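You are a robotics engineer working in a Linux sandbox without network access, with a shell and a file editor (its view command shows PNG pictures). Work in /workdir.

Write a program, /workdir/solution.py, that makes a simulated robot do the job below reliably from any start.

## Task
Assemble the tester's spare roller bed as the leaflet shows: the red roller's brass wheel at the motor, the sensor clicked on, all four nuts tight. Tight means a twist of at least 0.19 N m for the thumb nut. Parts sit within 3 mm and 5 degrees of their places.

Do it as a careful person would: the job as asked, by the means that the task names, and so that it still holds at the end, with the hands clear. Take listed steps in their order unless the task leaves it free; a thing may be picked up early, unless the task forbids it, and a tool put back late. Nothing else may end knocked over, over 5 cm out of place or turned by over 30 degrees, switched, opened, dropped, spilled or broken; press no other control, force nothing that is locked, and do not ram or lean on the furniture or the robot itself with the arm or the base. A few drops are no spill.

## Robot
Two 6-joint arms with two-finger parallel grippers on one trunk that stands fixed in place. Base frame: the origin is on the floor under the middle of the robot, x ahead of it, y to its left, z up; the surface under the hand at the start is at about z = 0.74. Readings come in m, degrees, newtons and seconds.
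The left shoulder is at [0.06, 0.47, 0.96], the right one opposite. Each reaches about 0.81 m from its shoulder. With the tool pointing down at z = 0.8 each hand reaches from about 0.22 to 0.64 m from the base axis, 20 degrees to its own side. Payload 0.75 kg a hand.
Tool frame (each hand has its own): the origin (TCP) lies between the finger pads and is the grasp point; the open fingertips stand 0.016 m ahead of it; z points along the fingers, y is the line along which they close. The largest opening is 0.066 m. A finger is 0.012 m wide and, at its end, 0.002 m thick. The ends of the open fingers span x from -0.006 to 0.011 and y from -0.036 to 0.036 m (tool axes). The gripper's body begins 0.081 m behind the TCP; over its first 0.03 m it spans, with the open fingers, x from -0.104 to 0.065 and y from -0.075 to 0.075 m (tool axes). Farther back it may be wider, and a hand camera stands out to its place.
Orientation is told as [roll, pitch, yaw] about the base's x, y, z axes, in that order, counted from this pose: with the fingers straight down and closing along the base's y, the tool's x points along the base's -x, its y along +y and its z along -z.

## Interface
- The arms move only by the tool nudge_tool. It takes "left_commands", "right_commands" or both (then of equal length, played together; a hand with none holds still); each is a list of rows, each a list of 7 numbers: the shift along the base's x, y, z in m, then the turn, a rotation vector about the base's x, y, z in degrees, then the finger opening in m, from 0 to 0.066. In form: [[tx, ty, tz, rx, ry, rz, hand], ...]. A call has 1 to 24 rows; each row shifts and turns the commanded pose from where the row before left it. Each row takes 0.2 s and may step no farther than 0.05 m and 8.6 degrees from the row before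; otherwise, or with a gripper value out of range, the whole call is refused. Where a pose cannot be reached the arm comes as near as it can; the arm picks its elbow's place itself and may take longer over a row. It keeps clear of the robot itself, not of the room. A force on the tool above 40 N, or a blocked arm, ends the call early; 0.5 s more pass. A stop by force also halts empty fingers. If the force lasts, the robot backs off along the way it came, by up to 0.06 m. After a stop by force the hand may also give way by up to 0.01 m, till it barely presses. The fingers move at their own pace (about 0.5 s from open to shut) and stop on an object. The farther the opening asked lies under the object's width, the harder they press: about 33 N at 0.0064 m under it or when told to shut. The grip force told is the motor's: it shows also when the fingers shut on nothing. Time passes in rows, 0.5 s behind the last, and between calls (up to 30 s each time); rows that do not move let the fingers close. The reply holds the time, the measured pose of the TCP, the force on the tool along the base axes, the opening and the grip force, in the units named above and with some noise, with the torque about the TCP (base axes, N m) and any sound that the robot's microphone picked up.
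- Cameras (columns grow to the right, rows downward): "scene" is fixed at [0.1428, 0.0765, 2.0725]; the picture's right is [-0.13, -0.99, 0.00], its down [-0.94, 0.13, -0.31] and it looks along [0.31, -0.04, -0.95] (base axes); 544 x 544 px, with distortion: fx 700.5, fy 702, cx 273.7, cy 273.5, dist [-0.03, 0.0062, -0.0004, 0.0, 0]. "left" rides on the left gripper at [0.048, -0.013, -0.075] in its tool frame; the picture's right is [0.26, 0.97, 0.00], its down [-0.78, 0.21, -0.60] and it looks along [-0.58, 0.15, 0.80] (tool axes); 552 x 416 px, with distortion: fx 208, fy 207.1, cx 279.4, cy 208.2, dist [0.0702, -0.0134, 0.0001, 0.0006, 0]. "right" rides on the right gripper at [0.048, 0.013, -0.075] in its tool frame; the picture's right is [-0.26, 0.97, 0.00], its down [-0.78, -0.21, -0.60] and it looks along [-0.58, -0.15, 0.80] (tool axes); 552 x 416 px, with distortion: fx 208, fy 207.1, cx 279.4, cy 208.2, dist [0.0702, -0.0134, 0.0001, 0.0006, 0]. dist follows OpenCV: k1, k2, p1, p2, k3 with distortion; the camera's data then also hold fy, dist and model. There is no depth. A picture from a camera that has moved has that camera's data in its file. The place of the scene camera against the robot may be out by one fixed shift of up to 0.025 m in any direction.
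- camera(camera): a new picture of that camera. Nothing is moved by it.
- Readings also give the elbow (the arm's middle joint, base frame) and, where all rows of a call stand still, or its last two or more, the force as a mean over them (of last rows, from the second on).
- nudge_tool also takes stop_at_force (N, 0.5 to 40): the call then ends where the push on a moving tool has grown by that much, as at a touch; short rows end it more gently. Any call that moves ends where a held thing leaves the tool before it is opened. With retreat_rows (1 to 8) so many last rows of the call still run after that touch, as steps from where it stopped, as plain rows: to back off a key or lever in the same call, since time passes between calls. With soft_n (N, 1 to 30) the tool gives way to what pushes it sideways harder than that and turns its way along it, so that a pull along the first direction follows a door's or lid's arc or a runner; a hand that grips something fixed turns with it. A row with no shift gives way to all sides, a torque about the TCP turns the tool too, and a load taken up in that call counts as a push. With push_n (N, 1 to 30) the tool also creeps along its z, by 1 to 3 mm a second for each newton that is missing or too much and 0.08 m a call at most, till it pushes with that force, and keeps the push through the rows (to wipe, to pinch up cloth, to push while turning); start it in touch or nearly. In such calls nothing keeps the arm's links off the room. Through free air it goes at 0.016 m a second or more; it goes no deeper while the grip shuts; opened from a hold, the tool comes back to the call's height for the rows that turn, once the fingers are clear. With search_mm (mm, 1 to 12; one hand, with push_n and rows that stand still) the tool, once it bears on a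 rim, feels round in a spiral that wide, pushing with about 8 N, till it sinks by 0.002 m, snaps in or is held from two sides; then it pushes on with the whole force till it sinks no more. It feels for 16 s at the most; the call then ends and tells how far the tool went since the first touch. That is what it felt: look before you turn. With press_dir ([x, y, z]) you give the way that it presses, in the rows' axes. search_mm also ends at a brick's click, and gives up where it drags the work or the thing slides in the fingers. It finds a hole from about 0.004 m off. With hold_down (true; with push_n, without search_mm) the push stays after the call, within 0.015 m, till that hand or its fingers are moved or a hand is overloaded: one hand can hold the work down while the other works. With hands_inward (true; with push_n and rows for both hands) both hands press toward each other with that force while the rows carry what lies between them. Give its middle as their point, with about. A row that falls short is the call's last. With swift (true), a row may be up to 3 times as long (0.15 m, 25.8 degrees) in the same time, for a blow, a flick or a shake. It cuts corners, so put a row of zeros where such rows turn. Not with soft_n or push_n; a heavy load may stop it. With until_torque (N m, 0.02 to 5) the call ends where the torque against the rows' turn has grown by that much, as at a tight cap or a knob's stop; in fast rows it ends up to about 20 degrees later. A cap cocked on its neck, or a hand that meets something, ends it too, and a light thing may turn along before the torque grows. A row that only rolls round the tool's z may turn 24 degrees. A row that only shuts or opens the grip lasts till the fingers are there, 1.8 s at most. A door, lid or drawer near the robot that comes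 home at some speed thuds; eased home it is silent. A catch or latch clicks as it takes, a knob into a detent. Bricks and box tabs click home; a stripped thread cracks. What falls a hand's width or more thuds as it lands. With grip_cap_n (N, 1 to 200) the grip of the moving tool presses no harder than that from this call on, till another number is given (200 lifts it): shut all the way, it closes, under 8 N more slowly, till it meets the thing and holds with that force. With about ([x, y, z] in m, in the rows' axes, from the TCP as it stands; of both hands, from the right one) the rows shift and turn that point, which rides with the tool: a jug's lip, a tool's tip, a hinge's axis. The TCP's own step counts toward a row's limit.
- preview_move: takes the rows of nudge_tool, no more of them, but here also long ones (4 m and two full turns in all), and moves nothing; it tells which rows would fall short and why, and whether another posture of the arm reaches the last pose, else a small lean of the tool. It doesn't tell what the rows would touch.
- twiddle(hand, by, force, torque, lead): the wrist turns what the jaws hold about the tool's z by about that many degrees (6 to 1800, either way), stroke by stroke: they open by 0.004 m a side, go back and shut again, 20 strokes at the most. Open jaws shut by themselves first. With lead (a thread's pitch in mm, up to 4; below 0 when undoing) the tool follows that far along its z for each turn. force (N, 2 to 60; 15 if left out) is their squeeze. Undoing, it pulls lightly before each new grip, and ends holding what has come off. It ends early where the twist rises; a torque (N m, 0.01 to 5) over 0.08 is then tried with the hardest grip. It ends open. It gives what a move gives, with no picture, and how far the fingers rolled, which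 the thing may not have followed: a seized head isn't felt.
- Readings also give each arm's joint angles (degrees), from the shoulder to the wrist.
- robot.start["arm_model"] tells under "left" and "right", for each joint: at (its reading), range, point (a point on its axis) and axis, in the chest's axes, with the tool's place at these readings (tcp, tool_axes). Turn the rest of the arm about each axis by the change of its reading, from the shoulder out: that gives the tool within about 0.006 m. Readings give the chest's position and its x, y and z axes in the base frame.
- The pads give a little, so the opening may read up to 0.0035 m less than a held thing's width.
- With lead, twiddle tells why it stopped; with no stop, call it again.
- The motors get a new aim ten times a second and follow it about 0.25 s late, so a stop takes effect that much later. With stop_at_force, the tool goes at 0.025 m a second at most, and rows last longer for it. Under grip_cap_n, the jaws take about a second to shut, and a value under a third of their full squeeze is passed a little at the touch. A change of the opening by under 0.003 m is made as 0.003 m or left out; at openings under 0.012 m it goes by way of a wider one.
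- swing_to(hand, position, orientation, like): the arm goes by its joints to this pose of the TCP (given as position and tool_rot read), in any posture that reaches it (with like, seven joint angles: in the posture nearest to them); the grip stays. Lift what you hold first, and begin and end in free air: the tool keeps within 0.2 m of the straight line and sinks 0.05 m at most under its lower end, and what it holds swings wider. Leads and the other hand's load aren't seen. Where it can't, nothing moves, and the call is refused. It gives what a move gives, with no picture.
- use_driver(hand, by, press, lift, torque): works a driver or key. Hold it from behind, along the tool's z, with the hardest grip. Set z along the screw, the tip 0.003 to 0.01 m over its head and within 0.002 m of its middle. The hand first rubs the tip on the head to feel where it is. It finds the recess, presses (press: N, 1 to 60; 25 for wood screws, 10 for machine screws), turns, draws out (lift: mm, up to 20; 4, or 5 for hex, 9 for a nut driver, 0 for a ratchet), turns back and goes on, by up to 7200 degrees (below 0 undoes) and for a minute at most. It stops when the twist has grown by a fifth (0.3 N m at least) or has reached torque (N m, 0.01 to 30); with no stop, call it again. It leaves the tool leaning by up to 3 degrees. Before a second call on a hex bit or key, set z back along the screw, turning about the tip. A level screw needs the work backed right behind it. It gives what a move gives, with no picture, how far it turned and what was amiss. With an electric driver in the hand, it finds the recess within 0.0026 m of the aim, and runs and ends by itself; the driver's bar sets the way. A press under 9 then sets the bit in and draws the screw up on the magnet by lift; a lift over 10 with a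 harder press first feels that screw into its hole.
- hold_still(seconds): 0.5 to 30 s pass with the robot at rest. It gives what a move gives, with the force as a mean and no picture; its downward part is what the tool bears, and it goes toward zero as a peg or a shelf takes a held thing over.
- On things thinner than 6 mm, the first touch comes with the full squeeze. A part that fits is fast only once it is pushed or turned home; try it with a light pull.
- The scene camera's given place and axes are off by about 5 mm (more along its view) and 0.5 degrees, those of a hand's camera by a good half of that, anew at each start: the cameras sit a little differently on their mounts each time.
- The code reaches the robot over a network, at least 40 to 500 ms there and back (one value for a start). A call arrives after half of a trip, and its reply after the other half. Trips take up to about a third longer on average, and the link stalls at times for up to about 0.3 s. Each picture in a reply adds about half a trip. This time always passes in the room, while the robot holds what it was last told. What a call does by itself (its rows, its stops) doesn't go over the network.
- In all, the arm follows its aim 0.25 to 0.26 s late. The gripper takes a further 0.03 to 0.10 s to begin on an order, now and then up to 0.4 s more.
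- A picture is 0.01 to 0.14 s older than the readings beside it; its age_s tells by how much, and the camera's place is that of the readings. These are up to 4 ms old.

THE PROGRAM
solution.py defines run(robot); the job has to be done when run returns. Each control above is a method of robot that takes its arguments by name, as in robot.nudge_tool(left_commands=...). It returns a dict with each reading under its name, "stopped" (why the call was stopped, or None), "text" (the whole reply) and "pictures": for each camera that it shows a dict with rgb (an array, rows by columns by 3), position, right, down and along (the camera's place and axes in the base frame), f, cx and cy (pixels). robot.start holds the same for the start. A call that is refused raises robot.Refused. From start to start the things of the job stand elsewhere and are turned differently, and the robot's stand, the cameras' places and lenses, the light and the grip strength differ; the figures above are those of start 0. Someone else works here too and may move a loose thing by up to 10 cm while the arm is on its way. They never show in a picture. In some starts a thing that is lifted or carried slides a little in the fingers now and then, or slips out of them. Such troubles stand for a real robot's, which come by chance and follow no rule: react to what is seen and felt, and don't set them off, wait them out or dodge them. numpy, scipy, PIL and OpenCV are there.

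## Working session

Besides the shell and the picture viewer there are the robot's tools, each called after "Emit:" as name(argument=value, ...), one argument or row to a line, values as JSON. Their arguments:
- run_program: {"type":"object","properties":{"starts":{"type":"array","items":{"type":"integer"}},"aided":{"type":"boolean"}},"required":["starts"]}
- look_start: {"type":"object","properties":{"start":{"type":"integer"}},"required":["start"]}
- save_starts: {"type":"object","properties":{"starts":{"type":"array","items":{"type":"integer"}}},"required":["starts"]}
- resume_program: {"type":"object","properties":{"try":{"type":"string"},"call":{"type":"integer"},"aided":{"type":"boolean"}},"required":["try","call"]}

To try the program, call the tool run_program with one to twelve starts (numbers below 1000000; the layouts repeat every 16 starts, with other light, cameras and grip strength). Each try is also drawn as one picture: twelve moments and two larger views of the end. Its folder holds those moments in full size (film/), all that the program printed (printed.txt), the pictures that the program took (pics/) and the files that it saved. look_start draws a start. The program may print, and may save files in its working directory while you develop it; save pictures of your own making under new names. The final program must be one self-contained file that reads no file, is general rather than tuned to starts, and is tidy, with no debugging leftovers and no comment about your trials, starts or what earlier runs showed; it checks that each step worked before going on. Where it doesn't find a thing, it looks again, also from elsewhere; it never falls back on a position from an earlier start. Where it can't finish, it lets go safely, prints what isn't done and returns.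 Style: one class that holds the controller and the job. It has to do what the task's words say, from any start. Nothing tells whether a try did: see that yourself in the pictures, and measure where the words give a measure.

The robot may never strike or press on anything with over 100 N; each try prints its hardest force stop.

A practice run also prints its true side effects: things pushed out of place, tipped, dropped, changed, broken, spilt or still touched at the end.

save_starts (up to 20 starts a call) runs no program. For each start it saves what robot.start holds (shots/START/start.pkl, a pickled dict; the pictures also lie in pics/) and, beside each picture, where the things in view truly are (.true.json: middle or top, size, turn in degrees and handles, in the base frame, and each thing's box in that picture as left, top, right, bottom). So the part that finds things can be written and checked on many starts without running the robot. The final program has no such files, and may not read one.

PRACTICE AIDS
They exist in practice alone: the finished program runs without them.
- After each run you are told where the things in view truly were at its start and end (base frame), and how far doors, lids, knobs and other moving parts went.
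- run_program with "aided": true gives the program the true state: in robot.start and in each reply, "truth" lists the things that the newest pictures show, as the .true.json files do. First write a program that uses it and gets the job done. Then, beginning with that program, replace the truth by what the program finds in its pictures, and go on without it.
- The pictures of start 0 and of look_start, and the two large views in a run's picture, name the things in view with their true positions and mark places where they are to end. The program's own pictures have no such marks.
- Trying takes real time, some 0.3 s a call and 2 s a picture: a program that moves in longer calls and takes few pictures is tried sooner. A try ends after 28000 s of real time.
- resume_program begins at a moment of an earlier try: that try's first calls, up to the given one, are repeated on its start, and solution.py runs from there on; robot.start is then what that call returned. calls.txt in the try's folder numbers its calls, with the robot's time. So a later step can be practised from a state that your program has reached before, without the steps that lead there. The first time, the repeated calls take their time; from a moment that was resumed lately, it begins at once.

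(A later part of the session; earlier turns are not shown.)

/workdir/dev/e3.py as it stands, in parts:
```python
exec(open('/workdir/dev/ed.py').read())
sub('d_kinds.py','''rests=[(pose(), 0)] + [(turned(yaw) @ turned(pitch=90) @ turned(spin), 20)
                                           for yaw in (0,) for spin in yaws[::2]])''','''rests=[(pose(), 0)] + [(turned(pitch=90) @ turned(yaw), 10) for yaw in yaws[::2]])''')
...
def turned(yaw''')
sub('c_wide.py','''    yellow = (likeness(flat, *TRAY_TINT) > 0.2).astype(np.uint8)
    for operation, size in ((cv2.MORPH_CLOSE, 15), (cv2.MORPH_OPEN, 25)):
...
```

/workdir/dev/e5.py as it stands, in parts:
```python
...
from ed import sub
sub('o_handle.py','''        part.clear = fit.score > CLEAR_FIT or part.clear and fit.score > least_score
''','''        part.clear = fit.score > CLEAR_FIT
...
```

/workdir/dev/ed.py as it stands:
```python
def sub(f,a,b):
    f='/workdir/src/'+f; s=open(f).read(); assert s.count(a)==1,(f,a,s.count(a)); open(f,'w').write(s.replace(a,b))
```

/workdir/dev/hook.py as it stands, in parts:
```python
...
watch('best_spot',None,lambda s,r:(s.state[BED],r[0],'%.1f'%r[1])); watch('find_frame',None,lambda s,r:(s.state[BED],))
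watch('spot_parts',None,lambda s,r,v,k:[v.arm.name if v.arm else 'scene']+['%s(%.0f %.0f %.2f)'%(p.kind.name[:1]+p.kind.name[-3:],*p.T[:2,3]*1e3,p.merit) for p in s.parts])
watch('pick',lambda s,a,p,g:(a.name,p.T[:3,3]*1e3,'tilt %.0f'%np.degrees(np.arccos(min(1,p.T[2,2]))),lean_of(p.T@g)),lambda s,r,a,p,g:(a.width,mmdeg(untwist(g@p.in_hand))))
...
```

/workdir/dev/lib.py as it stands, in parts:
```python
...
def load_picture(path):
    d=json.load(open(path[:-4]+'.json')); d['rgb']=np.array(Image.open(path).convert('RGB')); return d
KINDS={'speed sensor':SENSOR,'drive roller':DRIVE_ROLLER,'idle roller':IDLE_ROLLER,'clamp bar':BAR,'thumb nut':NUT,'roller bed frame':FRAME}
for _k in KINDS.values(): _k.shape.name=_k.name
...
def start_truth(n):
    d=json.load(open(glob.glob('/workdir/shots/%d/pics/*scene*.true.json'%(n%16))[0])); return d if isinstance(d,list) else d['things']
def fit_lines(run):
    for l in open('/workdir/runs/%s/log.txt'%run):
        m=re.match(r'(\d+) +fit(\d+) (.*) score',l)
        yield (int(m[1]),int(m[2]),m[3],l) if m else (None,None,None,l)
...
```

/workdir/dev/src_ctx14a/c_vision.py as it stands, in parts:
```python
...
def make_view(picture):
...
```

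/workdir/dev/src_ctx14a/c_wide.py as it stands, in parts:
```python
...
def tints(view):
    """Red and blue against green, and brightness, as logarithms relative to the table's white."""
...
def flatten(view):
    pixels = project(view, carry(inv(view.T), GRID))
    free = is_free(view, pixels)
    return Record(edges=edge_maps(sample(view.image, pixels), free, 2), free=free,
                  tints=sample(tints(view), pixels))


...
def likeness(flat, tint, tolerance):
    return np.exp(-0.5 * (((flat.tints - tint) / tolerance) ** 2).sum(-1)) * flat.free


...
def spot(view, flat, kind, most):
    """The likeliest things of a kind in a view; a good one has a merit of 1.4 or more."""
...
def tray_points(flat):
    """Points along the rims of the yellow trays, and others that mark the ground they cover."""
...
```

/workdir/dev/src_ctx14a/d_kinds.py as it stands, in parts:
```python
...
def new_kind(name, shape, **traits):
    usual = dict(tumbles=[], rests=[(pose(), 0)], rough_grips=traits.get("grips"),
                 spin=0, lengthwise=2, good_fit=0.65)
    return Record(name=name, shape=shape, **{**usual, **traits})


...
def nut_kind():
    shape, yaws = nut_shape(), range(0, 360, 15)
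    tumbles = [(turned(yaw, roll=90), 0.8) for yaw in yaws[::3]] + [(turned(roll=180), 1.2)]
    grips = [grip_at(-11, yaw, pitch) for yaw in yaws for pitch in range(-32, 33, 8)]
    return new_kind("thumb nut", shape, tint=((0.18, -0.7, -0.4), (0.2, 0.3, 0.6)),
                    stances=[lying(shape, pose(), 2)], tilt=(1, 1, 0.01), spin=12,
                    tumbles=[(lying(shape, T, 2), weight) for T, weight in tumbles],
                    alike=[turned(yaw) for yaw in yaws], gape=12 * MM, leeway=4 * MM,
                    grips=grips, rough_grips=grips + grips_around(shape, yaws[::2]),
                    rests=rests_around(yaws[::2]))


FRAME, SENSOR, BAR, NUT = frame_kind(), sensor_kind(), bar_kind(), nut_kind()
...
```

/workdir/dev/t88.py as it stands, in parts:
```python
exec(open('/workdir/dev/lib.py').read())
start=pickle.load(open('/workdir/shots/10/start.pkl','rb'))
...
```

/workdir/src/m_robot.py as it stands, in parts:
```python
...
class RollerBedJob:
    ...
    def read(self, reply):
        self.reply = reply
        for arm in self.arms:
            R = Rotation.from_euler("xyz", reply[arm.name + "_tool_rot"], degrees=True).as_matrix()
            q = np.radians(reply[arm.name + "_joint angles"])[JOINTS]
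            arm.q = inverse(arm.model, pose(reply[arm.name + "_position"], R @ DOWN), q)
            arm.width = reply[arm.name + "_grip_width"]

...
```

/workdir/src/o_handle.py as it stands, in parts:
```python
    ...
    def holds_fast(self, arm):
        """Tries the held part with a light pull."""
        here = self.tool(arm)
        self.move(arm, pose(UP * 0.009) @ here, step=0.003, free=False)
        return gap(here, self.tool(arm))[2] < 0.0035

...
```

View /workdir/pics/a.png

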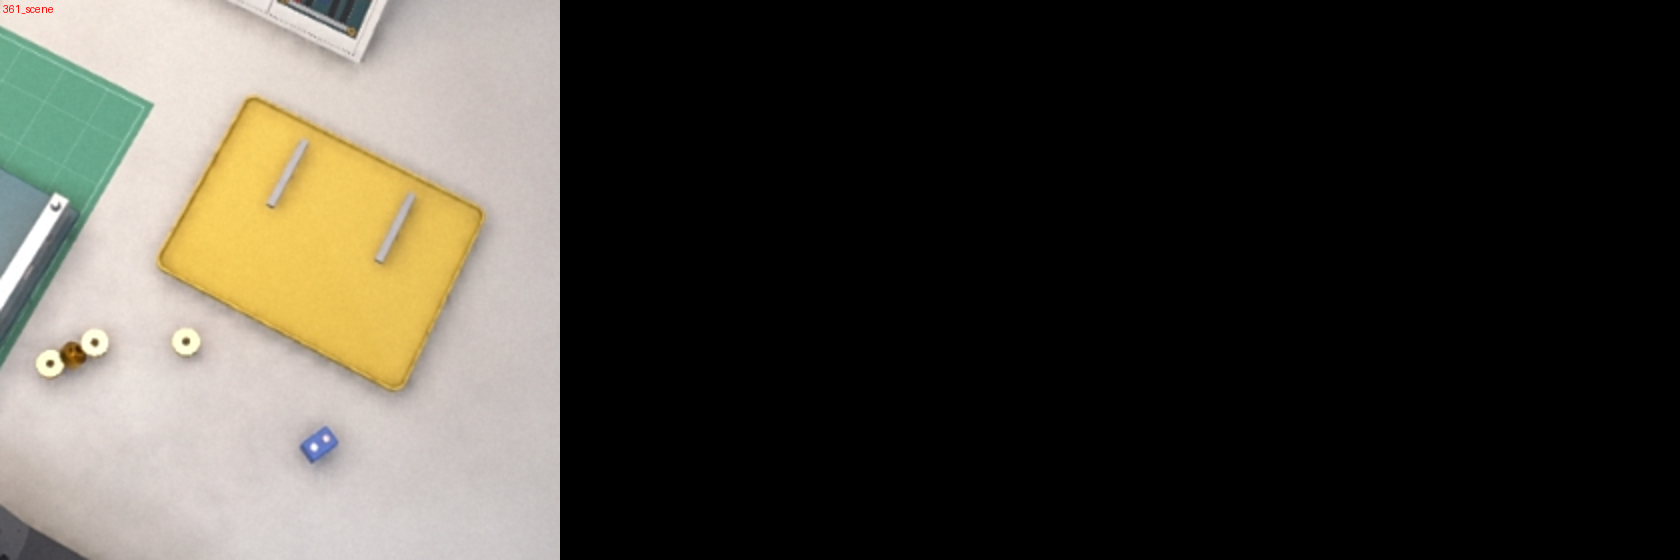

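```bash
cd /workdir; cp -r src dev/src_ctx14b; cat > dev/t89.py <<'E'
exec(open('/workdir/dev/lib.py').read())
v=make_view(load_picture('/workdir/runs/054_start42/pics/361_scene.png')); v.arm=None
t=tints(v)
for p in ((225,381),(247,371),(293,371)):
    print(np.median(t[p[1]-4:p[1]+5,p[0]-4:p[0]+5].reshape(-1,3),0))
_l=likeness
def both(flat,tint,tol):
    r=_l(flat,tint,tol)
    return np.maximum(r,_l(flat,*GL)) if tint is NUT.tint[0] and GL else r
likeness=both
G=((-0.03,-0.25,0.12),(0.08,0.12,0.15))
for f in ['054_start42/pics/%s_scene.png'%n for n in ('234','361','661'.replace('661','662'))]+['054_start10/pics/000_scene.png']:
    v=make_view(load_picture('/workdir/runs/'+f)); v.arm=None; fl=flatten(v)
    for GL in (None,G):
        print(f,GL is not None,' '.join('(%.0f %.0f %.2f)'%(*p.T[:2,3]*1e3,p.merit) for p in sorted(spot(v,fl,NUT,7),key=lambda p:-p.merit)))
rows=[]
for run in sorted(glob.glob('/workdir/runs/05[23]_*'))+sorted(glob.glob('/workdir/runs/046_*')):
    n=int(run.split('start')[1]); tr=np.array([o['centre'][:2] for o in start_truth(n) if o['name']=='thumb nut'])
    f=sorted(glob.glob(run+'/pics/*_scene.png'),key=lambda f:int(os.path.basename(f).split('_')[0]))[1]
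    v=make_view(load_picture(f)); v.arm=None; fl=flatten(v); out=[]
    for GL in (None,G):
        s=spot(v,fl,NUT,7); d=[np.linalg.norm(tr-p.T[:2,3],axis=1).min() for p in s]
        true=sorted(p.merit for p,x in zip(s,d) if x<0.02); false=[p.merit for p,x in zip(s,d) if x>=0.02]
        out.append('%d/%d min %.2f false %.2f'%(len(true),len(tr),min(true,default=0),max(false,default=0)))
    print(n,*out,sep='  |  ',flush=True)
E
time python3 dev/t89.py
```

```text
[-0.04 -0.15  0.16]
[-0.04 -0.1   0.17]
[-0.04 -0.14  0.16]
054_start42/pics/234_scene.png False (506 -284 1.75) (528 -232 1.71) (449 -351 1.60) (596 258 1.26) (595 209 1.22) (662 -213 1.09) (662 -454 1.03)
054_start42/pics/234_scene.png True (449 -351 1.83) (506 -284 1.75) (528 -232 1.71) (348 -180 1.64) (596 258 1.26) (595 209 1.22) (662 -213 1.09)
054_start42/pics/361_scene.png False (351 -177 1.40) (596 258 1.24) (595 209 1.17) (588 161 1.12) (507 162 1.12) (661 -212 1.07) (662 -454 1.02)
054_start42/pics/361_scene.png True (415 -266 1.74) (333 -162 1.73) (371 -189 1.59) (596 258 1.24) (595 209 1.17) (661 -212 1.07) (662 -454 1.02)
054_start42/pics/662_scene.png False (275 48 1.70) (272 -79 1.67) (477 -84 1.50) (596 257 1.25) (595 209 1.22) (661 -212 1.05) (662 -454 1.02)
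054_start42/pics/662_scene.png True (415 -163 1.72) (275 48 1.70) (477 -84 1.69) (272 -79 1.67) (595 209 1.22) (661 -212 1.05) (662 -454 1.02)
054_start10/pics/000_scene.png False (434 -358 1.88) (492 -294 1.50) (514 -242 1.44) (578 191 1.11) (495 148 1.07) (576 144 1.04) (466 -455 1.01)
054_start10/pics/000_scene.png True (434 -358 1.88) (492 -294 1.50) (514 -242 1.44) (578 191 1.11) (495 148 1.07) (576 144 1.04) (466 -455 1.01)
220  |  1/4 min 1.71 false 1.86  |  1/4 min 1.71 false 1.86
221  |  4/4 min 1.68 false 1.09  |  4/4 min 1.68 false 1.09
222  |  4/4 min 1.78 false 1.20  |  4/4 min 1.78 false 1.20
223  |  4/4 min 1.67 false 1.34  |  4/4 min 1.67 false 1.34
224  |  0/4 min 0.00 false 1.84  |  0/4 min 0.00 false 1.84
225  |  4/4 min 1.35 false 1.25  |  4/4 min 1.35 false 1.25
226  |  4/4 min 1.70 false 1.19  |  4/4 min 1.70 false 1.19
227  |  4/4 min 1.41 false 1.14  |  4/4 min 1.41 false 1.14
228  |  3/4 min 1.60 false 1.24  |  4/4 min 1.76 false 1.23
229  |  3/4 min 1.69 false 1.79  |  3/4 min 1.75 false 1.79
230  |  0/4 min 0.00 false 1.84  |  0/4 min 0.00 false 1.88
231  |  4/4 min 1.72 false 1.13  |  4/4 min 1.74 false 1.13
232  |  4/4 min 1.45 false 1.18  |  4/4 min 1.45 false 1.18
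233  |  4/4 min 1.38 false 1.11  |  4/4 min 1.38 false 1.11
234  |  0/4 min 0.00 false 1.78  |  0/4 min 0.00 false 1.78
235  |  0/4 min 0.00 false 1.96  |  0/4 min 0.00 false 1.96
248  |  4/4 min 1.85 false 1.20  |  4/4 min 1.85 false 1.20
249  |  1/4 min 1.68 false 1.78  |  1/4 min 1.68 false 1.78
250  |  4/4 min 1.49 false 1.13  |  4/4 min 1.49 false 1.13
251  |  0/4 min 0.00 false 1.66  |  0/4 min 0.00 false 1.66
252  |  0/4 min 0.00 false 1.94  |  0/4 min 0.00 false 1.94
253  |  4/4 min 1.54 false 1.34  |  4/4 min 1.54 false 1.34
254  |  4/4 min 1.82 false 1.17  |  4/4 min 1.82 false 1.17
255  |  4/4 min 1.76 false 1.15  |  4/4 min 1.76 false 1.15
108  |  0/4 min 0.00 false 1.97  |  0/4 min 0.00 false 1.97
113  |  4/4 min 1.62 false 1.19  |  4/4 min 1.71 false 1.19
116  |  1/4 min 1.76 false 1.98  |  1/4 min 1.76 false 1.98
124  |  2/4 min 1.57 false 1.16  |  3/4 min 1.69 false 1.13
real	0m55.645s
user	0m55.615s
sys	0m0.308s
```

```bash
cd /workdir; cat > dev/e6.py <<'E'
import sys; sys.path.insert(0,'dev')
from ed import sub
sub('c_wide.py','''    return np.exp(-0.5 * (((flat.tints - tint) / tolerance) ** 2).sum(-1)) * flat.free''','''    """How well each cell matches a tint, or the nearest of several."""
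    unlike = (((flat.tints[..., None, :] - tint) / tolerance) ** 2).sum(-1).min(-1)
    return np.exp(-0.5 * unlike) * flat.free''')
sub('d_kinds.py','''    return new_kind("thumb nut", shape, tint=((0.18, -0.7, -0.4), (0.2, 0.3, 0.6)),''','''    brass, glare = ((0.18, -0.7, -0.4), (0.2, 0.3, 0.6)), ((-0.03, -0.25, 0.12), (0.08, 0.12, 0.15))
    return new_kind("thumb nut", shape, tint=tuple(zip(brass, glare)),''')
sub('o_handle.py','[2] < 0.0035','[2] < 0.0027')
E
python3 dev/e6.py; sh dev/build.sh; awk 'length>105' solution.py; python3 - <<'E'
exec(open('/workdir/dev/lib.py').read())
v=make_view(load_picture('/workdir/runs/054_start42/pics/361_scene.png')); v.arm=None; fl=flatten(v)
for k in (NUT,BAR,SENSOR): print(' '.join('(%.0f %.0f %.2f)'%(*p.T[:2,3]*1e3,p.merit) for p in sorted(spot(v,fl,k,5),key=lambda p:-p.merit)))
print(len(tray_points(fl)))
E
grep -n "open(\|import " solution.py; cp solution.py dev/final_055.py
```

```text
<function run at 0x7f8b76eb9940>
 1855 10868 88431 solution.py
(415 -266 1.74) (333 -162 1.73) (371 -189 1.59) (595 209 1.17) (662 -454 1.02)
(371 -86 1.73) (373 49 1.71) (303 -123 1.06) (194 -398 1.02) (456 -122 0.99)
(387 -422 1.69) (350 -176 1.02) (283 72 1.01) (603 535 0.97) (472 40 0.80)
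863
6:from itertools import product
7:from types import SimpleNamespace as Record
9:import cv2
10:import numpy as np
11:from scipy.spatial import ConvexHull
12:from scipy.spatial.transform import Rotation
```

Emit:
run_program(
  starts=[256,257,259,261,262,264,265,266,268,269,270,271],
)

```text
start 256: the program ran to its end; ended at 1258 s after 683 calls; force stops 0; side effects: none; picture: runs/055_start256/film.png
truly, at the start (base frame, m): roller bed frame middle [0.536, 0.031, 0.77], turned -90.0 degrees; drive roller middle [0.612, 0.284, 0.759], turned -83.0 degrees; idle roller middle [0.593, 0.378, 0.759], turned -83.0 degrees; idle roller middle [0.599, 0.331, 0.759], turned -83.0 degrees; idle roller middle [0.61, 0.235, 0.759], turned -83.0 degrees; clamp bar middle [0.58, -0.235, 0.758], turned -90.0 degrees; clamp bar middle [0.661, -0.219, 0.758], turned 108.0 degrees; speed sensor middle [0.479, -0.35, 0.756], turned -95.0 degrees; thumb nut middle [0.515, -0.133, 0.751], turned 90.0 degrees; thumb nut middle [0.493, -0.185, 0.751], turned 90.0 degrees; thumb nut middle [0.436, -0.257, 0.747], turned -140.0 degrees; thumb nut middle [0.493, -0.289, 0.751], turned 90.0 degrees; roller tray middle [0.602, 0.306, 0.748], turned -83.0 degrees; clamp tray middle [0.56, -0.235, 0.746], turned -90.0 degrees
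truly, at the end (base frame, m): roller bed frame middle [0.343, 0.016, 0.77], turned -90.0 degrees; drive roller middle [0.331, 0.083, 0.772], turned -90.0 degrees; idle roller middle [0.325, -0.017, 0.772], turned -90.0 degrees; idle roller middle [0.325, -0.05, 0.772], turned -90.0 degrees; idle roller middle [0.324, 0.049, 0.772], turned -90.0 degrees; clamp bar middle [0.386, 0.017, 0.786], turned -90.0 degrees; clamp bar middle [0.263, 0.016, 0.786], turned -90.0 degrees; speed sensor middle [0.324, 0.016, 0.765], turned -89.0 degrees; thumb nut middle [0.385, 0.114, 0.799], turned 167.0 degrees; thumb nut middle [0.385, -0.082, 0.799], turned 146.0 degrees; thumb nut middle [0.263, 0.114, 0.799], turned -42.0 degrees; thumb nut middle [0.263, -0.082, 0.799], turned 166.0 degrees; playmat middle [0.536, 0.562, 0.76], its own corners [[0.465, 0.656, 0.745], [0.483, 0.478, 0.746], [0.608, 0.467, 0.778], [0.596, 0.656, 0.745]], 29% lying open; mat tray middle [0.535, 0.565, 0.757], turned -90.0 degrees; yellow plug middle [0.245, 0.777, 0.746], turned 0.0 degrees; red plug middle [0.345, 0.782, 0.746], turned 0.0 degrees
The roller bed is assembled.

start 257: the program ran to its end; ended at 1404 s after 696 calls; force stops 0; side effects: none; picture: runs/055_start257/film.png
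truly, at the start (base frame, m): roller bed frame middle [0.515, -0.01, 0.77], turned -171.0 degrees; drive roller middle [0.529, 0.25, 0.759], turned -77.0 degrees; idle roller middle [0.5, 0.342, 0.759], turned -77.0 degrees; idle roller middle [0.511, 0.295, 0.759], turned -77.0 degrees; idle roller middle [0.533, 0.202, 0.759], turned -77.0 degrees; clamp bar middle [0.53, -0.285, 0.758], turned -90.0 degrees; clamp bar middle [0.58, -0.285, 0.758], turned -90.0 degrees; speed sensor middle [0.455, -0.385, 0.756], turned -90.0 degrees; thumb nut middle [0.465, -0.183, 0.751], turned 90.0 degrees; thumb nut middle [0.443, -0.235, 0.751], turned 90.0 degrees; thumb nut middle [0.465, -0.287, 0.751], turned 90.0 degrees; thumb nut middle [0.392, -0.339, 0.747], turned 19.0 degrees; roller tray middle [0.517, 0.271, 0.748], turned -77.0 degrees
truly, at the end (base frame, m): roller bed frame middle [0.354, -0.024, 0.77], turned -180.0 degrees; drive roller middle [0.421, -0.015, 0.772], turned -180.0 degrees; idle roller middle [0.321, -0.007, 0.772], turned 180.0 degrees; idle roller middle [0.388, -0.007, 0.772], turned -180.0 degrees; idle roller middle [0.287, -0.006, 0.772], turned -180.0 degrees; clamp bar middle [0.353, -0.068, 0.786], turned -180.0 degrees; clamp bar middle [0.355, 0.056, 0.786], turned 180.0 degrees; speed sensor middle [0.354, -0.006, 0.765], turned -1.0 degrees; thumb nut middle [0.256, 0.055, 0.799], turned 174.0 degrees; thumb nut middle [0.452, -0.067, 0.799], turned 148.0 degrees; thumb nut middle [0.256, -0.067, 0.799], turned 164.0 degrees; thumb nut middle [0.452, 0.055, 0.799], turned 128.0 degrees; playmat middle [0.486, 0.512, 0.76], its own corners [[0.415, 0.606, 0.745], [0.433, 0.428, 0.746], [0.558, 0.417, 0.778], [0.546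, 0.606, 0.745]], 29% lying open; mat tray middle [0.485, 0.515, 0.757], turned -90.0 degrees; red plug middle [0.295, 0.732, 0.746], turned 0.0 degrees; yellow plug middle [0.195, 0.727, 0.746], turned 0.0 degrees
The roller bed is assembled.

start 259: the program ran to its end; ended at 1295 s after 657 calls; force stops 0; side effects: none; picture: runs/055_start259/film.png
truly, at the start (base frame, m): roller bed frame middle [0.502, 0.001, 0.77], turned -78.0 degrees; drive roller middle [0.564, 0.252, 0.759], turned -96.0 degrees; idle roller middle [0.567, 0.349, 0.759], turned -96.0 degrees; idle roller middle [0.562, 0.301, 0.759], turned -96.0 degrees; idle roller middle [0.551, 0.206, 0.759], turned -96.0 degrees; clamp bar middle [0.58, -0.285, 0.758], turned -90.0 degrees; clamp bar middle [0.659, -0.161, 0.758], turned -98.0 degrees; speed sensor middle [0.505, -0.385, 0.756], turned -90.0 degrees; thumb nut middle [0.515, -0.183, 0.751], turned 90.0 degrees; thumb nut middle [0.493, -0.235, 0.751], turned 90.0 degrees; thumb nut middle [0.335, -0.296, 0.747], turned -155.0 degrees; thumb nut middle [0.437, -0.327, 0.747], turned 3.0 degrees; clamp tray middle [0.56, -0.285, 0.746], turned -90.0 degrees
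truly, at the end (base frame, m): roller bed frame middle [0.355, -0.005, 0.77], turned -90.0 degrees; drive roller middle [0.344, 0.062, 0.772], turned -90.0 degrees; idle roller middle [0.337, 0.027, 0.772], turned -90.0 degrees; idle roller middle [0.336, -0.039, 0.772], turned -90.0 degrees; idle roller middle [0.337, -0.072, 0.772], turned -90.0 degrees; clamp bar middle [0.398, -0.005, 0.786], turned -90.0 degrees; clamp bar middle [0.276, -0.004, 0.786], turned 90.0 degrees; speed sensor middle [0.336, -0.005, 0.765], turned -90.0 degrees; thumb nut middle [0.397, -0.103, 0.799], turned 150.0 degrees; thumb nut middle [0.398, 0.093, 0.799], turned -171.0 degrees; thumb nut middle [0.276, 0.093, 0.799], turned -37.0 degrees; thumb nut middle [0.275, -0.103, 0.799], turned 77.0 degrees; playmat middle [0.536, 0.512, 0.76], its own corners [[0.465, 0.606, 0.745], [0.483, 0.428, 0.746], [0.608, 0.417, 0.778], [0.596, 0.606, 0.745]], 29% lying open; mat tray middle [0.535, 0.515, 0.757], turned -90.0 degrees; yellow plug middle [0.245, 0.727, 0.746], turned 0.0 degrees; red plug middle [0.345, 0.732, 0.746], turned 0.0 degrees
The roller bed is assembled.

start 261: the program ran to its end; ended at 1573 s after 792 calls; force stops 0; side effects: none; picture: runs/055_start261/film.png
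truly, at the start (base frame, m): roller bed frame middle [0.417, 0.027, 0.77], turned 178.0 degrees; drive roller middle [0.554, 0.238, 0.759], turned -89.0 degrees; idle roller middle [0.545, 0.334, 0.759], turned -89.0 degrees; idle roller middle [0.546, 0.286, 0.759], turned -89.0 degrees; idle roller middle [0.547, 0.19, 0.759], turned -89.0 degrees; clamp bar middle [0.524, -0.264, 0.758], turned 97.0 degrees; clamp bar middle [0.58, -0.285, 0.758], turned -90.0 degrees; speed sensor middle [0.455, -0.385, 0.756], turned -90.0 degrees; thumb nut middle [0.465, -0.183, 0.751], turned 90.0 degrees; thumb nut middle [0.443, -0.235, 0.751], turned 90.0 degrees; thumb nut middle [0.448, -0.332, 0.751], turned -92.0 degrees; thumb nut middle [0.363, -0.344, 0.747], turned -167.0 degrees; clamp tray middle [0.51, -0.285, 0.746], turned -90.0 degrees
truly, at the end (base frame, m): roller bed frame middle [0.359, -0.015, 0.77], turned -179.0 degrees; drive roller middle [0.425, -0.002, 0.772], turned -179.0 degrees; idle roller middle [0.325, 0.003, 0.772], turned -179.0 degrees; idle roller middle [0.292, 0.001, 0.772], turned -179.0 degrees; idle roller middle [0.392, 0.003, 0.772], turned -179.0 degrees; clamp bar middle [0.358, 0.065, 0.786], turned -179.0 degrees; clamp bar middle [0.36, -0.058, 0.786], turned -179.0 degrees; speed sensor middle [0.359, 0.003, 0.765], turned 2.0 degrees; thumb nut middle [0.455, 0.067, 0.799], turned 170.0 degrees; thumb nut middle [0.259, 0.062, 0.799], turned -98.0 degrees; thumb nut middle [0.262, -0.06, 0.799], turned -17.0 degrees; thumb nut middle [0.458, -0.055, 0.799], turned -76.0 degrees; playmat middle [0.486, 0.512, 0.76], its own corners [[0.415, 0.606, 0.745], [0.433, 0.428, 0.746], [0.558, 0.417, 0.778], [0.546, 0.606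, 0.745]], 29% lying open; mat tray middle [0.485, 0.515, 0.757], turned -90.0 degrees; red plug middle [0.295, 0.732, 0.746], turned 0.0 degrees; yellow plug middle [0.195, 0.727, 0.746], turned 0.0 degrees
The roller bed is assembled.

start 262: the program ran to its end; ended at 1459 s after 789 calls; force stops 0; side effects: none; picture: runs/055_start262/film.png
truly, at the start (base frame, m): roller bed frame middle [0.552, 0.052, 0.77], turned -81.0 degrees; drive roller middle [0.478, 0.309, 0.759], turned -89.0 degrees; idle roller middle [0.469, 0.405, 0.759], turned -89.0 degrees; idle roller middle [0.47, 0.357, 0.759], turned -89.0 degrees; idle roller middle [0.472, 0.261, 0.759], turned -89.0 degrees; clamp bar middle [0.53, -0.235, 0.758], turned -90.0 degrees; clamp bar middle [0.58, -0.235, 0.758], turned -90.0 degrees; speed sensor middle [0.331, -0.299, 0.752], turned 178.0 degrees; thumb nut middle [0.465, -0.133, 0.751], turned 90.0 degrees; thumb nut middle [0.443, -0.185, 0.751], turned 90.0 degrees; thumb nut middle [0.391, -0.215, 0.747], turned 129.0 degrees; thumb nut middle [0.443, -0.289, 0.751], turned 90.0 degrees; clamp tray middle [0.51, -0.235, 0.746], turned -90.0 degrees; roller tray middle [0.47, 0.332, 0.748], turned -89.0 degrees
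truly, at the end (base frame, m): roller bed frame middle [0.347, 0.02, 0.77], turned -90.0 degrees; drive roller middle [0.337, 0.087, 0.772], turned -90.0 degrees; idle roller middle [0.328, -0.046, 0.772], turned -90.0 degrees; idle roller middle [0.329, -0.013, 0.772], turned -90.0 degrees; idle roller middle [0.327, 0.053, 0.772], turned -90.0 degrees; clamp bar middle [0.268, 0.019, 0.786], turned -90.0 degrees; clamp bar middle [0.39, 0.021, 0.786], turned -90.0 degrees; speed sensor middle [0.329, 0.02, 0.765], turned 89.0 degrees; thumb nut middle [0.268, -0.078, 0.799], turned 151.0 degrees; thumb nut middle [0.389, 0.118, 0.799], turned 108.0 degrees; thumb nut middle [0.267, 0.118, 0.799], turned -148.0 degrees; thumb nut middle [0.39, -0.078, 0.799], turned 165.0 degrees; playmat middle [0.486, 0.562, 0.76], its own corners [[0.415, 0.656, 0.745], [0.433, 0.478, 0.746], [0.558, 0.467, 0.778], [0.546, 0.656, 0.745]], 29% lying open; mat tray middle [0.485, 0.565, 0.757], turned -90.0 degrees; roller tray middle [0.47, 0.332, 0.748], turned -89.0 degrees; yellow plug middle [0.195, 0.777, 0.746], turned 0.0 degrees
The roller bed is assembled.

start 264: the program ran to its end; ended at 1231 s after 702 calls; force stops 0; side effects: none; picture: runs/055_start264/film.png
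truly, at the start (base frame, m): roller bed frame middle [0.546, -0.016, 0.77], turned 3.0 degrees; drive roller middle [0.588, 0.235, 0.759], turned -111.0 degrees; idle roller middle [0.615, 0.328, 0.759], turned -111.0 degrees; idle roller middle [0.598, 0.283, 0.759], turned -111.0 degrees; idle roller middle [0.563, 0.193, 0.759], turned -111.0 degrees; clamp bar middle [0.58, -0.285, 0.758], turned -90.0 degrees; clamp bar middle [0.63, -0.285, 0.758], turned -90.0 degrees; speed sensor middle [0.437, -0.403, 0.752], turned 117.0 degrees; thumb nut middle [0.515, -0.183, 0.751], turned 90.0 degrees; thumb nut middle [0.493, -0.235, 0.751], turned 90.0 degrees; thumb nut middle [0.487, -0.294, 0.751], turned -21.0 degrees; thumb nut middle [0.405, -0.345, 0.747], turned -83.0 degrees; clamp tray middle [0.56, -0.285, 0.746], turned -90.0 degrees; roller tray middle [0.589, 0.259, 0.748], turned -111.0 degrees
truly, at the end (base frame, m): roller bed frame middle [0.36, 0.013, 0.77], turned 0.0 degrees; drive roller middle [0.293, 0.002, 0.772], turned 0.0 degrees; idle roller middle [0.327, -0.007, 0.772], turned 180.0 degrees; idle roller middle [0.393, -0.007, 0.772], turned 180.0 degrees; idle roller middle [0.427, -0.006, 0.772], turned 180.0 degrees; clamp bar middle [0.361, 0.056, 0.786], turned 180.0 degrees; clamp bar middle [0.359, -0.067, 0.786], turned 180.0 degrees; speed sensor middle [0.36, -0.005, 0.765], turned 180.0 degrees; thumb nut middle [0.458, 0.055, 0.799], turned 162.0 degrees; thumb nut middle [0.458, -0.067, 0.799], turned 144.0 degrees; thumb nut middle [0.262, 0.056, 0.799], turned 73.0 degrees; thumb nut middle [0.262, -0.066, 0.799], turned -10.0 degrees; playmat middle [0.536, 0.512, 0.76], its own corners [[0.465, 0.606, 0.745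], [0.482, 0.429, 0.746], [0.608, 0.417, 0.778], [0.596, 0.606, 0.745]], 29% lying open; mat tray middle [0.535, 0.515, 0.757], turned -90.0 degrees; yellow plug middle [0.245, 0.728, 0.746], turned 0.0 degrees; red plug middle [0.345, 0.733, 0.746], turned 0.0 degrees
The roller bed is assembled.

start 265: the program ran to its end; ended at 1210 s after 631 calls; force stops 0; side effects: none; picture: runs/055_start265/film.png
truly, at the start (base frame, m): roller bed frame middle [0.572, -0.105, 0.77], turned -97.0 degrees; drive roller middle [0.522, 0.128, 0.759], turned -93.0 degrees; idle roller middle [0.518, 0.225, 0.759], turned -93.0 degrees; idle roller middle [0.516, 0.177, 0.759], turned -93.0 degrees; idle roller middle [0.512, 0.081, 0.759], turned -93.0 degrees; clamp bar middle [0.58, -0.385, 0.758], turned -90.0 degrees; clamp bar middle [0.654, -0.367, 0.755], turned 90.0 degrees; speed sensor middle [0.38, -0.456, 0.752], turned 153.0 degrees; thumb nut middle [0.515, -0.283, 0.751], turned 90.0 degrees; thumb nut middle [0.493, -0.335, 0.751], turned 90.0 degrees; thumb nut middle [0.437, -0.359, 0.747], turned -6.0 degrees; thumb nut middle [0.518, -0.485, 0.751], turned 159.0 degrees; roller tray middle [0.515, 0.152, 0.748], turned -93.0 degrees; clamp tray middle [0.56, -0.385, 0.746], turned -90.0 degrees
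truly, at the end (base frame, m): roller bed frame middle [0.343, -0.081, 0.77], turned -91.0 degrees; drive roller middle [0.333, -0.013, 0.772], turned -91.0 degrees; idle roller middle [0.323, -0.113, 0.772], turned -91.0 degrees; idle roller middle [0.322, -0.148, 0.772], turned -91.0 degrees; idle roller middle [0.326, -0.048, 0.772], turned -91.0 degrees; clamp bar middle [0.386, -0.082, 0.786], turned -91.0 degrees; clamp bar middle [0.263, -0.08, 0.786], turned -91.0 degrees; speed sensor middle [0.325, -0.08, 0.765], turned 89.0 degrees; thumb nut middle [0.384, -0.18, 0.799], turned 151.0 degrees; thumb nut middle [0.388, 0.016, 0.799], turned 165.0 degrees; thumb nut middle [0.262, -0.177, 0.799], turned 97.0 degrees; thumb nut middle [0.266, 0.019, 0.799], turned -108.0 degrees; yellow plug middle [0.245, 0.627, 0.746], turned 0.0 degrees; red plug middle [0.345, 0.632, 0.746], turned 0.0 degrees; playmat middle [0.536, 0.412, 0.76], its own corners [[0.465, 0.506, 0.745], [0.483, 0.328, 0.746], [0.608, 0.317, 0.778], [0.596, 0.506, 0.745]], 29% lying open; mat tray middle [0.535, 0.415, 0.757], turned -90.0 degrees
The roller bed is assembled.

start 266: the program ran to its end; ended at 1649 s after 728 calls; force stops 0; side effects: none; picture: runs/055_start266/film.png
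truly, at the start (base frame, m): roller bed frame middle [0.576, -0.051, 0.77], turned 17.0 degrees; drive roller middle [0.546, 0.184, 0.759], turned -93.0 degrees; idle roller middle [0.542, 0.28, 0.759], turned -93.0 degrees; idle roller middle [0.54, 0.232, 0.759], turned -93.0 degrees; idle roller middle [0.535, 0.136, 0.759], turned -93.0 degrees; clamp bar middle [0.577, -0.447, 0.758], turned -88.0 degrees; clamp bar middle [0.67, -0.345, 0.757], turned -72.0 degrees; speed sensor middle [0.375, -0.423, 0.752], turned 63.0 degrees; thumb nut middle [0.515, -0.233, 0.751], turned 90.0 degrees; thumb nut middle [0.493, -0.285, 0.751], turned 90.0 degrees; thumb nut middle [0.436, -0.352, 0.747], turned -28.0 degrees; thumb nut middle [0.471, -0.412, 0.751], turned 68.0 degrees; roller tray middle [0.539, 0.207, 0.748], turned -93.0 degrees; clamp tray middle [0.56, -0.335, 0.746], turned -90.0 degrees
truly, at the end (base frame, m): roller bed frame middle [0.352, -0.016, 0.77], turned -2.0 degrees; drive roller middle [0.285, -0.026, 0.772], turned -2.0 degrees; idle roller middle [0.418, -0.038, 0.772], turned 178.0 degrees; idle roller middle [0.384, -0.036, 0.772], turned 178.0 degrees; idle roller middle [0.318, -0.035, 0.772], turned 178.0 degrees; clamp bar middle [0.352, 0.027, 0.786], turned 178.0 degrees; clamp bar middle [0.348, -0.096, 0.786], turned -2.0 degrees; speed sensor middle [0.351, -0.035, 0.765], turned 178.0 degrees; thumb nut middle [0.255, 0.03, 0.799], turned 179.0 degrees; thumb nut middle [0.447, -0.099, 0.799], turned 169.0 degrees; thumb nut middle [0.251, -0.092, 0.799], turned 68.0 degrees; thumb nut middle [0.451, 0.023, 0.799], turned -26.0 degrees; yellow plug middle [0.245, 0.678, 0.746], turned 0.0 degrees; red plug middle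 [0.345, 0.683, 0.746], turned 0.0 degrees; playmat middle [0.536, 0.462, 0.76], its own corners [[0.465, 0.556, 0.745], [0.482, 0.379, 0.746], [0.608, 0.367, 0.778], [0.596, 0.556, 0.745]], 29% lying open; mat tray middle [0.535, 0.465, 0.757], turned -90.0 degrees
The roller bed is assembled.

start 268: the program ran to its end; ended at 1289 s after 702 calls; force stops 1, the hardest at 40 N; side effects: none; picture: runs/055_start268/film.png
truly, at the start (base frame, m): roller bed frame middle [0.537, 0.038, 0.77], turned 10.0 degrees; drive roller middle [0.561, 0.272, 0.759], turned -93.0 degrees; idle roller middle [0.559, 0.368, 0.759], turned -93.0 degrees; idle roller middle [0.556, 0.321, 0.759], turned -93.0 degrees; idle roller middle [0.551, 0.225, 0.759], turned -93.0 degrees; clamp bar middle [0.517, -0.296, 0.758], turned -75.0 degrees; clamp bar middle [0.633, -0.231, 0.746], turned 87.0 degrees; speed sensor middle [0.307, -0.311, 0.752], turned 171.0 degrees; thumb nut middle [0.465, -0.133, 0.751], turned 90.0 degrees; thumb nut middle [0.443, -0.185, 0.751], turned 90.0 degrees; thumb nut middle [0.309, -0.236, 0.747], turned 48.0 degrees; thumb nut middle [0.362, -0.24, 0.747], turned 172.0 degrees; roller tray middle [0.555, 0.296, 0.748], turned -93.0 degrees; clamp tray middle [0.51, -0.235, 0.746], turned -90.0 degrees
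truly, at the end (base frame, m): roller bed frame middle [0.362, 0.011, 0.77], turned 0.0 degrees; drive roller middle [0.294, 0.001, 0.772], turned 0.0 degrees; idle roller middle [0.428, -0.008, 0.772], turned 180.0 degrees; idle roller middle [0.395, -0.009, 0.772], turned 180.0 degrees; idle roller middle [0.329, -0.008, 0.772], turned 180.0 degrees; clamp bar middle [0.363, 0.054, 0.786], turned 180.0 degrees; clamp bar middle [0.361, -0.07, 0.786], turned 180.0 degrees; speed sensor middle [0.362, -0.008, 0.765], turned 179.0 degrees; thumb nut middle [0.459, -0.069, 0.799], turned 129.0 degrees; thumb nut middle [0.46, 0.053, 0.799], turned 163.0 degrees; thumb nut middle [0.264, 0.054, 0.799], turned 119.0 degrees; thumb nut middle [0.263, -0.068, 0.799], turned -146.0 degrees; playmat middle [0.486, 0.562, 0.76], its own corners [[0.415, 0.656, 0.745], [0.433, 0.478, 0.746], [0.558, 0.467, 0.778], [0.546, 0.656, 0.745]], 29% lying open; mat tray middle [0.485, 0.565, 0.757], turned -90.0 degrees; red plug middle [0.295, 0.782, 0.746], turned 0.0 degrees; roller tray middle [0.555, 0.296, 0.748], turned -93.0 degrees
The roller bed is assembled.

start 269: the program ran to its end; ended at 1566 s after 724 calls; force stops 0; side effects: none; picture: runs/055_start269/film.png
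truly, at the start (base frame, m): roller bed frame middle [0.489, -0.004, 0.77], turned -94.0 degrees; drive roller middle [0.556, 0.26, 0.759], turned -89.0 degrees; idle roller middle [0.546, 0.356, 0.759], turned -89.0 degrees; idle roller middle [0.547, 0.308, 0.759], turned -89.0 degrees; idle roller middle [0.549, 0.212, 0.759], turned -89.0 degrees; clamp bar middle [0.415, -0.436, 0.748], turned 177.0 degrees; clamp bar middle [0.619, -0.367, 0.757], turned -125.0 degrees; speed sensor middle [0.475, -0.385, 0.756], turned -94.0 degrees; thumb nut middle [0.465, -0.183, 0.751], turned 90.0 degrees; thumb nut middle [0.443, -0.235, 0.751], turned 90.0 degrees; thumb nut middle [0.485, -0.323, 0.751], turned 11.0 degrees; thumb nut middle [0.443, -0.339, 0.751], turned 90.0 degrees; clamp tray middle [0.51, -0.285, 0.746], turned -90.0 degrees
truly, at the end (base frame, m): roller bed frame middle [0.35, -0.002, 0.77], turned -90.0 degrees; drive roller middle [0.339, 0.065, 0.772], turned -90.0 degrees; idle roller middle [0.331, 0.031, 0.772], turned -90.0 degrees; idle roller middle [0.333, -0.069, 0.772], turned -90.0 degrees; idle roller middle [0.331, -0.034, 0.772], turned -90.0 degrees; clamp bar middle [0.393, -0.001, 0.786], turned -90.0 degrees; clamp bar middle [0.27, -0.003, 0.786], turned -90.0 degrees; speed sensor middle [0.331, -0.002, 0.765], turned -90.0 degrees; thumb nut middle [0.392, 0.097, 0.799], turned 125.0 degrees; thumb nut middle [0.27, 0.096, 0.799], turned 178.0 degrees; thumb nut middle [0.271, -0.1, 0.799], turned 77.0 degrees; thumb nut middle [0.393, -0.099, 0.799], turned 146.0 degrees; playmat middle [0.486, 0.512, 0.76], its own corners [[0.415, 0.606, 0.745], [0.432, 0.429, 0.746], [0.558, 0.417, 0.778], [0.546, 0.606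, 0.745]], 29% lying open; mat tray middle [0.485, 0.515, 0.757], turned -90.0 degrees; red plug middle [0.295, 0.733, 0.746], turned 0.0 degrees; yellow plug middle [0.195, 0.728, 0.746], turned 0.0 degrees
The roller bed is assembled.

start 270: the program ran to its end; ended at 1708 s after 801 calls; force stops 0; side effects: none; picture: runs/055_start270/film.png
truly, at the start (base frame, m): roller bed frame middle [0.459, -0.05, 0.77], turned -7.0 degrees; drive roller middle [0.55, 0.204, 0.759], turned -80.0 degrees; idle roller middle [0.525, 0.297, 0.759], turned -80.0 degrees; idle roller middle [0.534, 0.25, 0.759], turned -80.0 degrees; idle roller middle [0.55, 0.156, 0.759], turned -80.0 degrees; clamp bar middle [0.527, -0.367, 0.758], turned 79.0 degrees; clamp bar middle [0.606, -0.388, 0.758], turned 78.0 degrees; speed sensor middle [0.455, -0.435, 0.756], turned -90.0 degrees; thumb nut middle [0.465, -0.233, 0.751], turned 90.0 degrees; thumb nut middle [0.443, -0.285, 0.751], turned 90.0 degrees; thumb nut middle [0.428, -0.328, 0.751], turned 90.0 degrees; thumb nut middle [0.386, -0.398, 0.747], turned 30.0 degrees; clamp tray middle [0.51, -0.335, 0.746], turned -90.0 degrees; roller tray middle [0.538, 0.225, 0.748], turned -80.0 degrees
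truly, at the end (base frame, m): roller bed frame middle [0.356, -0.011, 0.77], turned -5.0 degrees; drive roller middle [0.289, -0.016, 0.772], turned -5.0 degrees; idle roller middle [0.421, -0.036, 0.772], turned 174.0 degrees; idle roller middle [0.322, -0.028, 0.772], turned 175.0 degrees; idle roller middle [0.388, -0.032, 0.772], turned 175.0 degrees; clamp bar middle [0.361, 0.032, 0.786], turned -6.0 degrees; clamp bar middle [0.349, -0.091, 0.786], turned -6.0 degrees; speed sensor middle [0.355, -0.03, 0.765], turned -6.0 degrees; thumb nut middle [0.458, 0.022, 0.799], turned 149.0 degrees; thumb nut middle [0.263, 0.04, 0.799], turned 173.0 degrees; thumb nut middle [0.446, -0.1, 0.799], turned 158.0 degrees; thumb nut middle [0.251, -0.081, 0.799], turned 131.0 degrees; playmat middle [0.486, 0.462, 0.76], its own corners [[0.415, 0.556, 0.745], [0.433, 0.378, 0.746], [0.558, 0.367, 0.778], [0.546, 0.556, 0.745]], 29% lying open; mat tray middle [0.485, 0.465, 0.757], turned -90.0 degrees; clamp tray middle [0.51, -0.335, 0.746], turned -90.0 degrees; roller tray middle [0.538, 0.225, 0.748], turned -80.0 degrees
The roller bed is assembled.

start 271: the program ran to its end; ended at 1388 s after 707 calls; force stops 0; side effects: none; picture: runs/055_start271/film.png
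truly, at the start (base frame, m): roller bed frame middle [0.466, -0.052, 0.77], turned 86.0 degrees; drive roller middle [0.569, 0.203, 0.759], turned -98.0 degrees; idle roller middle [0.575, 0.299, 0.759], turned -98.0 degrees; idle roller middle [0.568, 0.251, 0.759], turned -98.0 degrees; idle roller middle [0.555, 0.156, 0.759], turned -98.0 degrees; clamp bar middle [0.58, -0.335, 0.758], turned -90.0 degrees; clamp bar middle [0.675, -0.229, 0.748], turned -92.0 degrees; speed sensor middle [0.525, -0.441, 0.756], turned 116.0 degrees; thumb nut middle [0.515, -0.233, 0.751], turned 90.0 degrees; thumb nut middle [0.493, -0.285, 0.751], turned 90.0 degrees; thumb nut middle [0.539, -0.323, 0.751], turned -146.0 degrees; thumb nut middle [0.357, -0.366, 0.747], turned 138.0 degrees; clamp tray middle [0.56, -0.335, 0.746], turned -90.0 degrees
truly, at the end (base frame, m): roller bed frame middle [0.337, -0.013, 0.77], turned 90.0 degrees; drive roller middle [0.348, -0.08, 0.772], turned 90.0 degrees; idle roller middle [0.355, 0.055, 0.772], turned -90.0 degrees; idle roller middle [0.356, 0.02, 0.772], turned -90.0 degrees; idle roller middle [0.355, -0.045, 0.772], turned -90.0 degrees; clamp bar middle [0.294, -0.012, 0.786], turned -90.0 degrees; clamp bar middle [0.417, -0.012, 0.786], turned -90.0 degrees; speed sensor middle [0.355, -0.013, 0.765], turned -91.0 degrees; thumb nut middle [0.294, -0.11, 0.799], turned 133.0 degrees; thumb nut middle [0.417, 0.085, 0.799], turned 145.0 degrees; thumb nut middle [0.295, 0.086, 0.799], turned -60.0 degrees; thumb nut middle [0.416, -0.111, 0.799], turned -160.0 degrees; yellow plug middle [0.245, 0.678, 0.746], turned 0.0 degrees; red plug middle [0.345, 0.683, 0.746], turned 0.0 degrees; playmat middle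 [0.536, 0.462, 0.76], its own corners [[0.465, 0.556, 0.745], [0.482, 0.379, 0.746], [0.608, 0.367, 0.778], [0.596, 0.556, 0.745]], 29% lying open; mat tray middle [0.535, 0.465, 0.757], turned -90.0 degrees
The roller bed is assembled.
```

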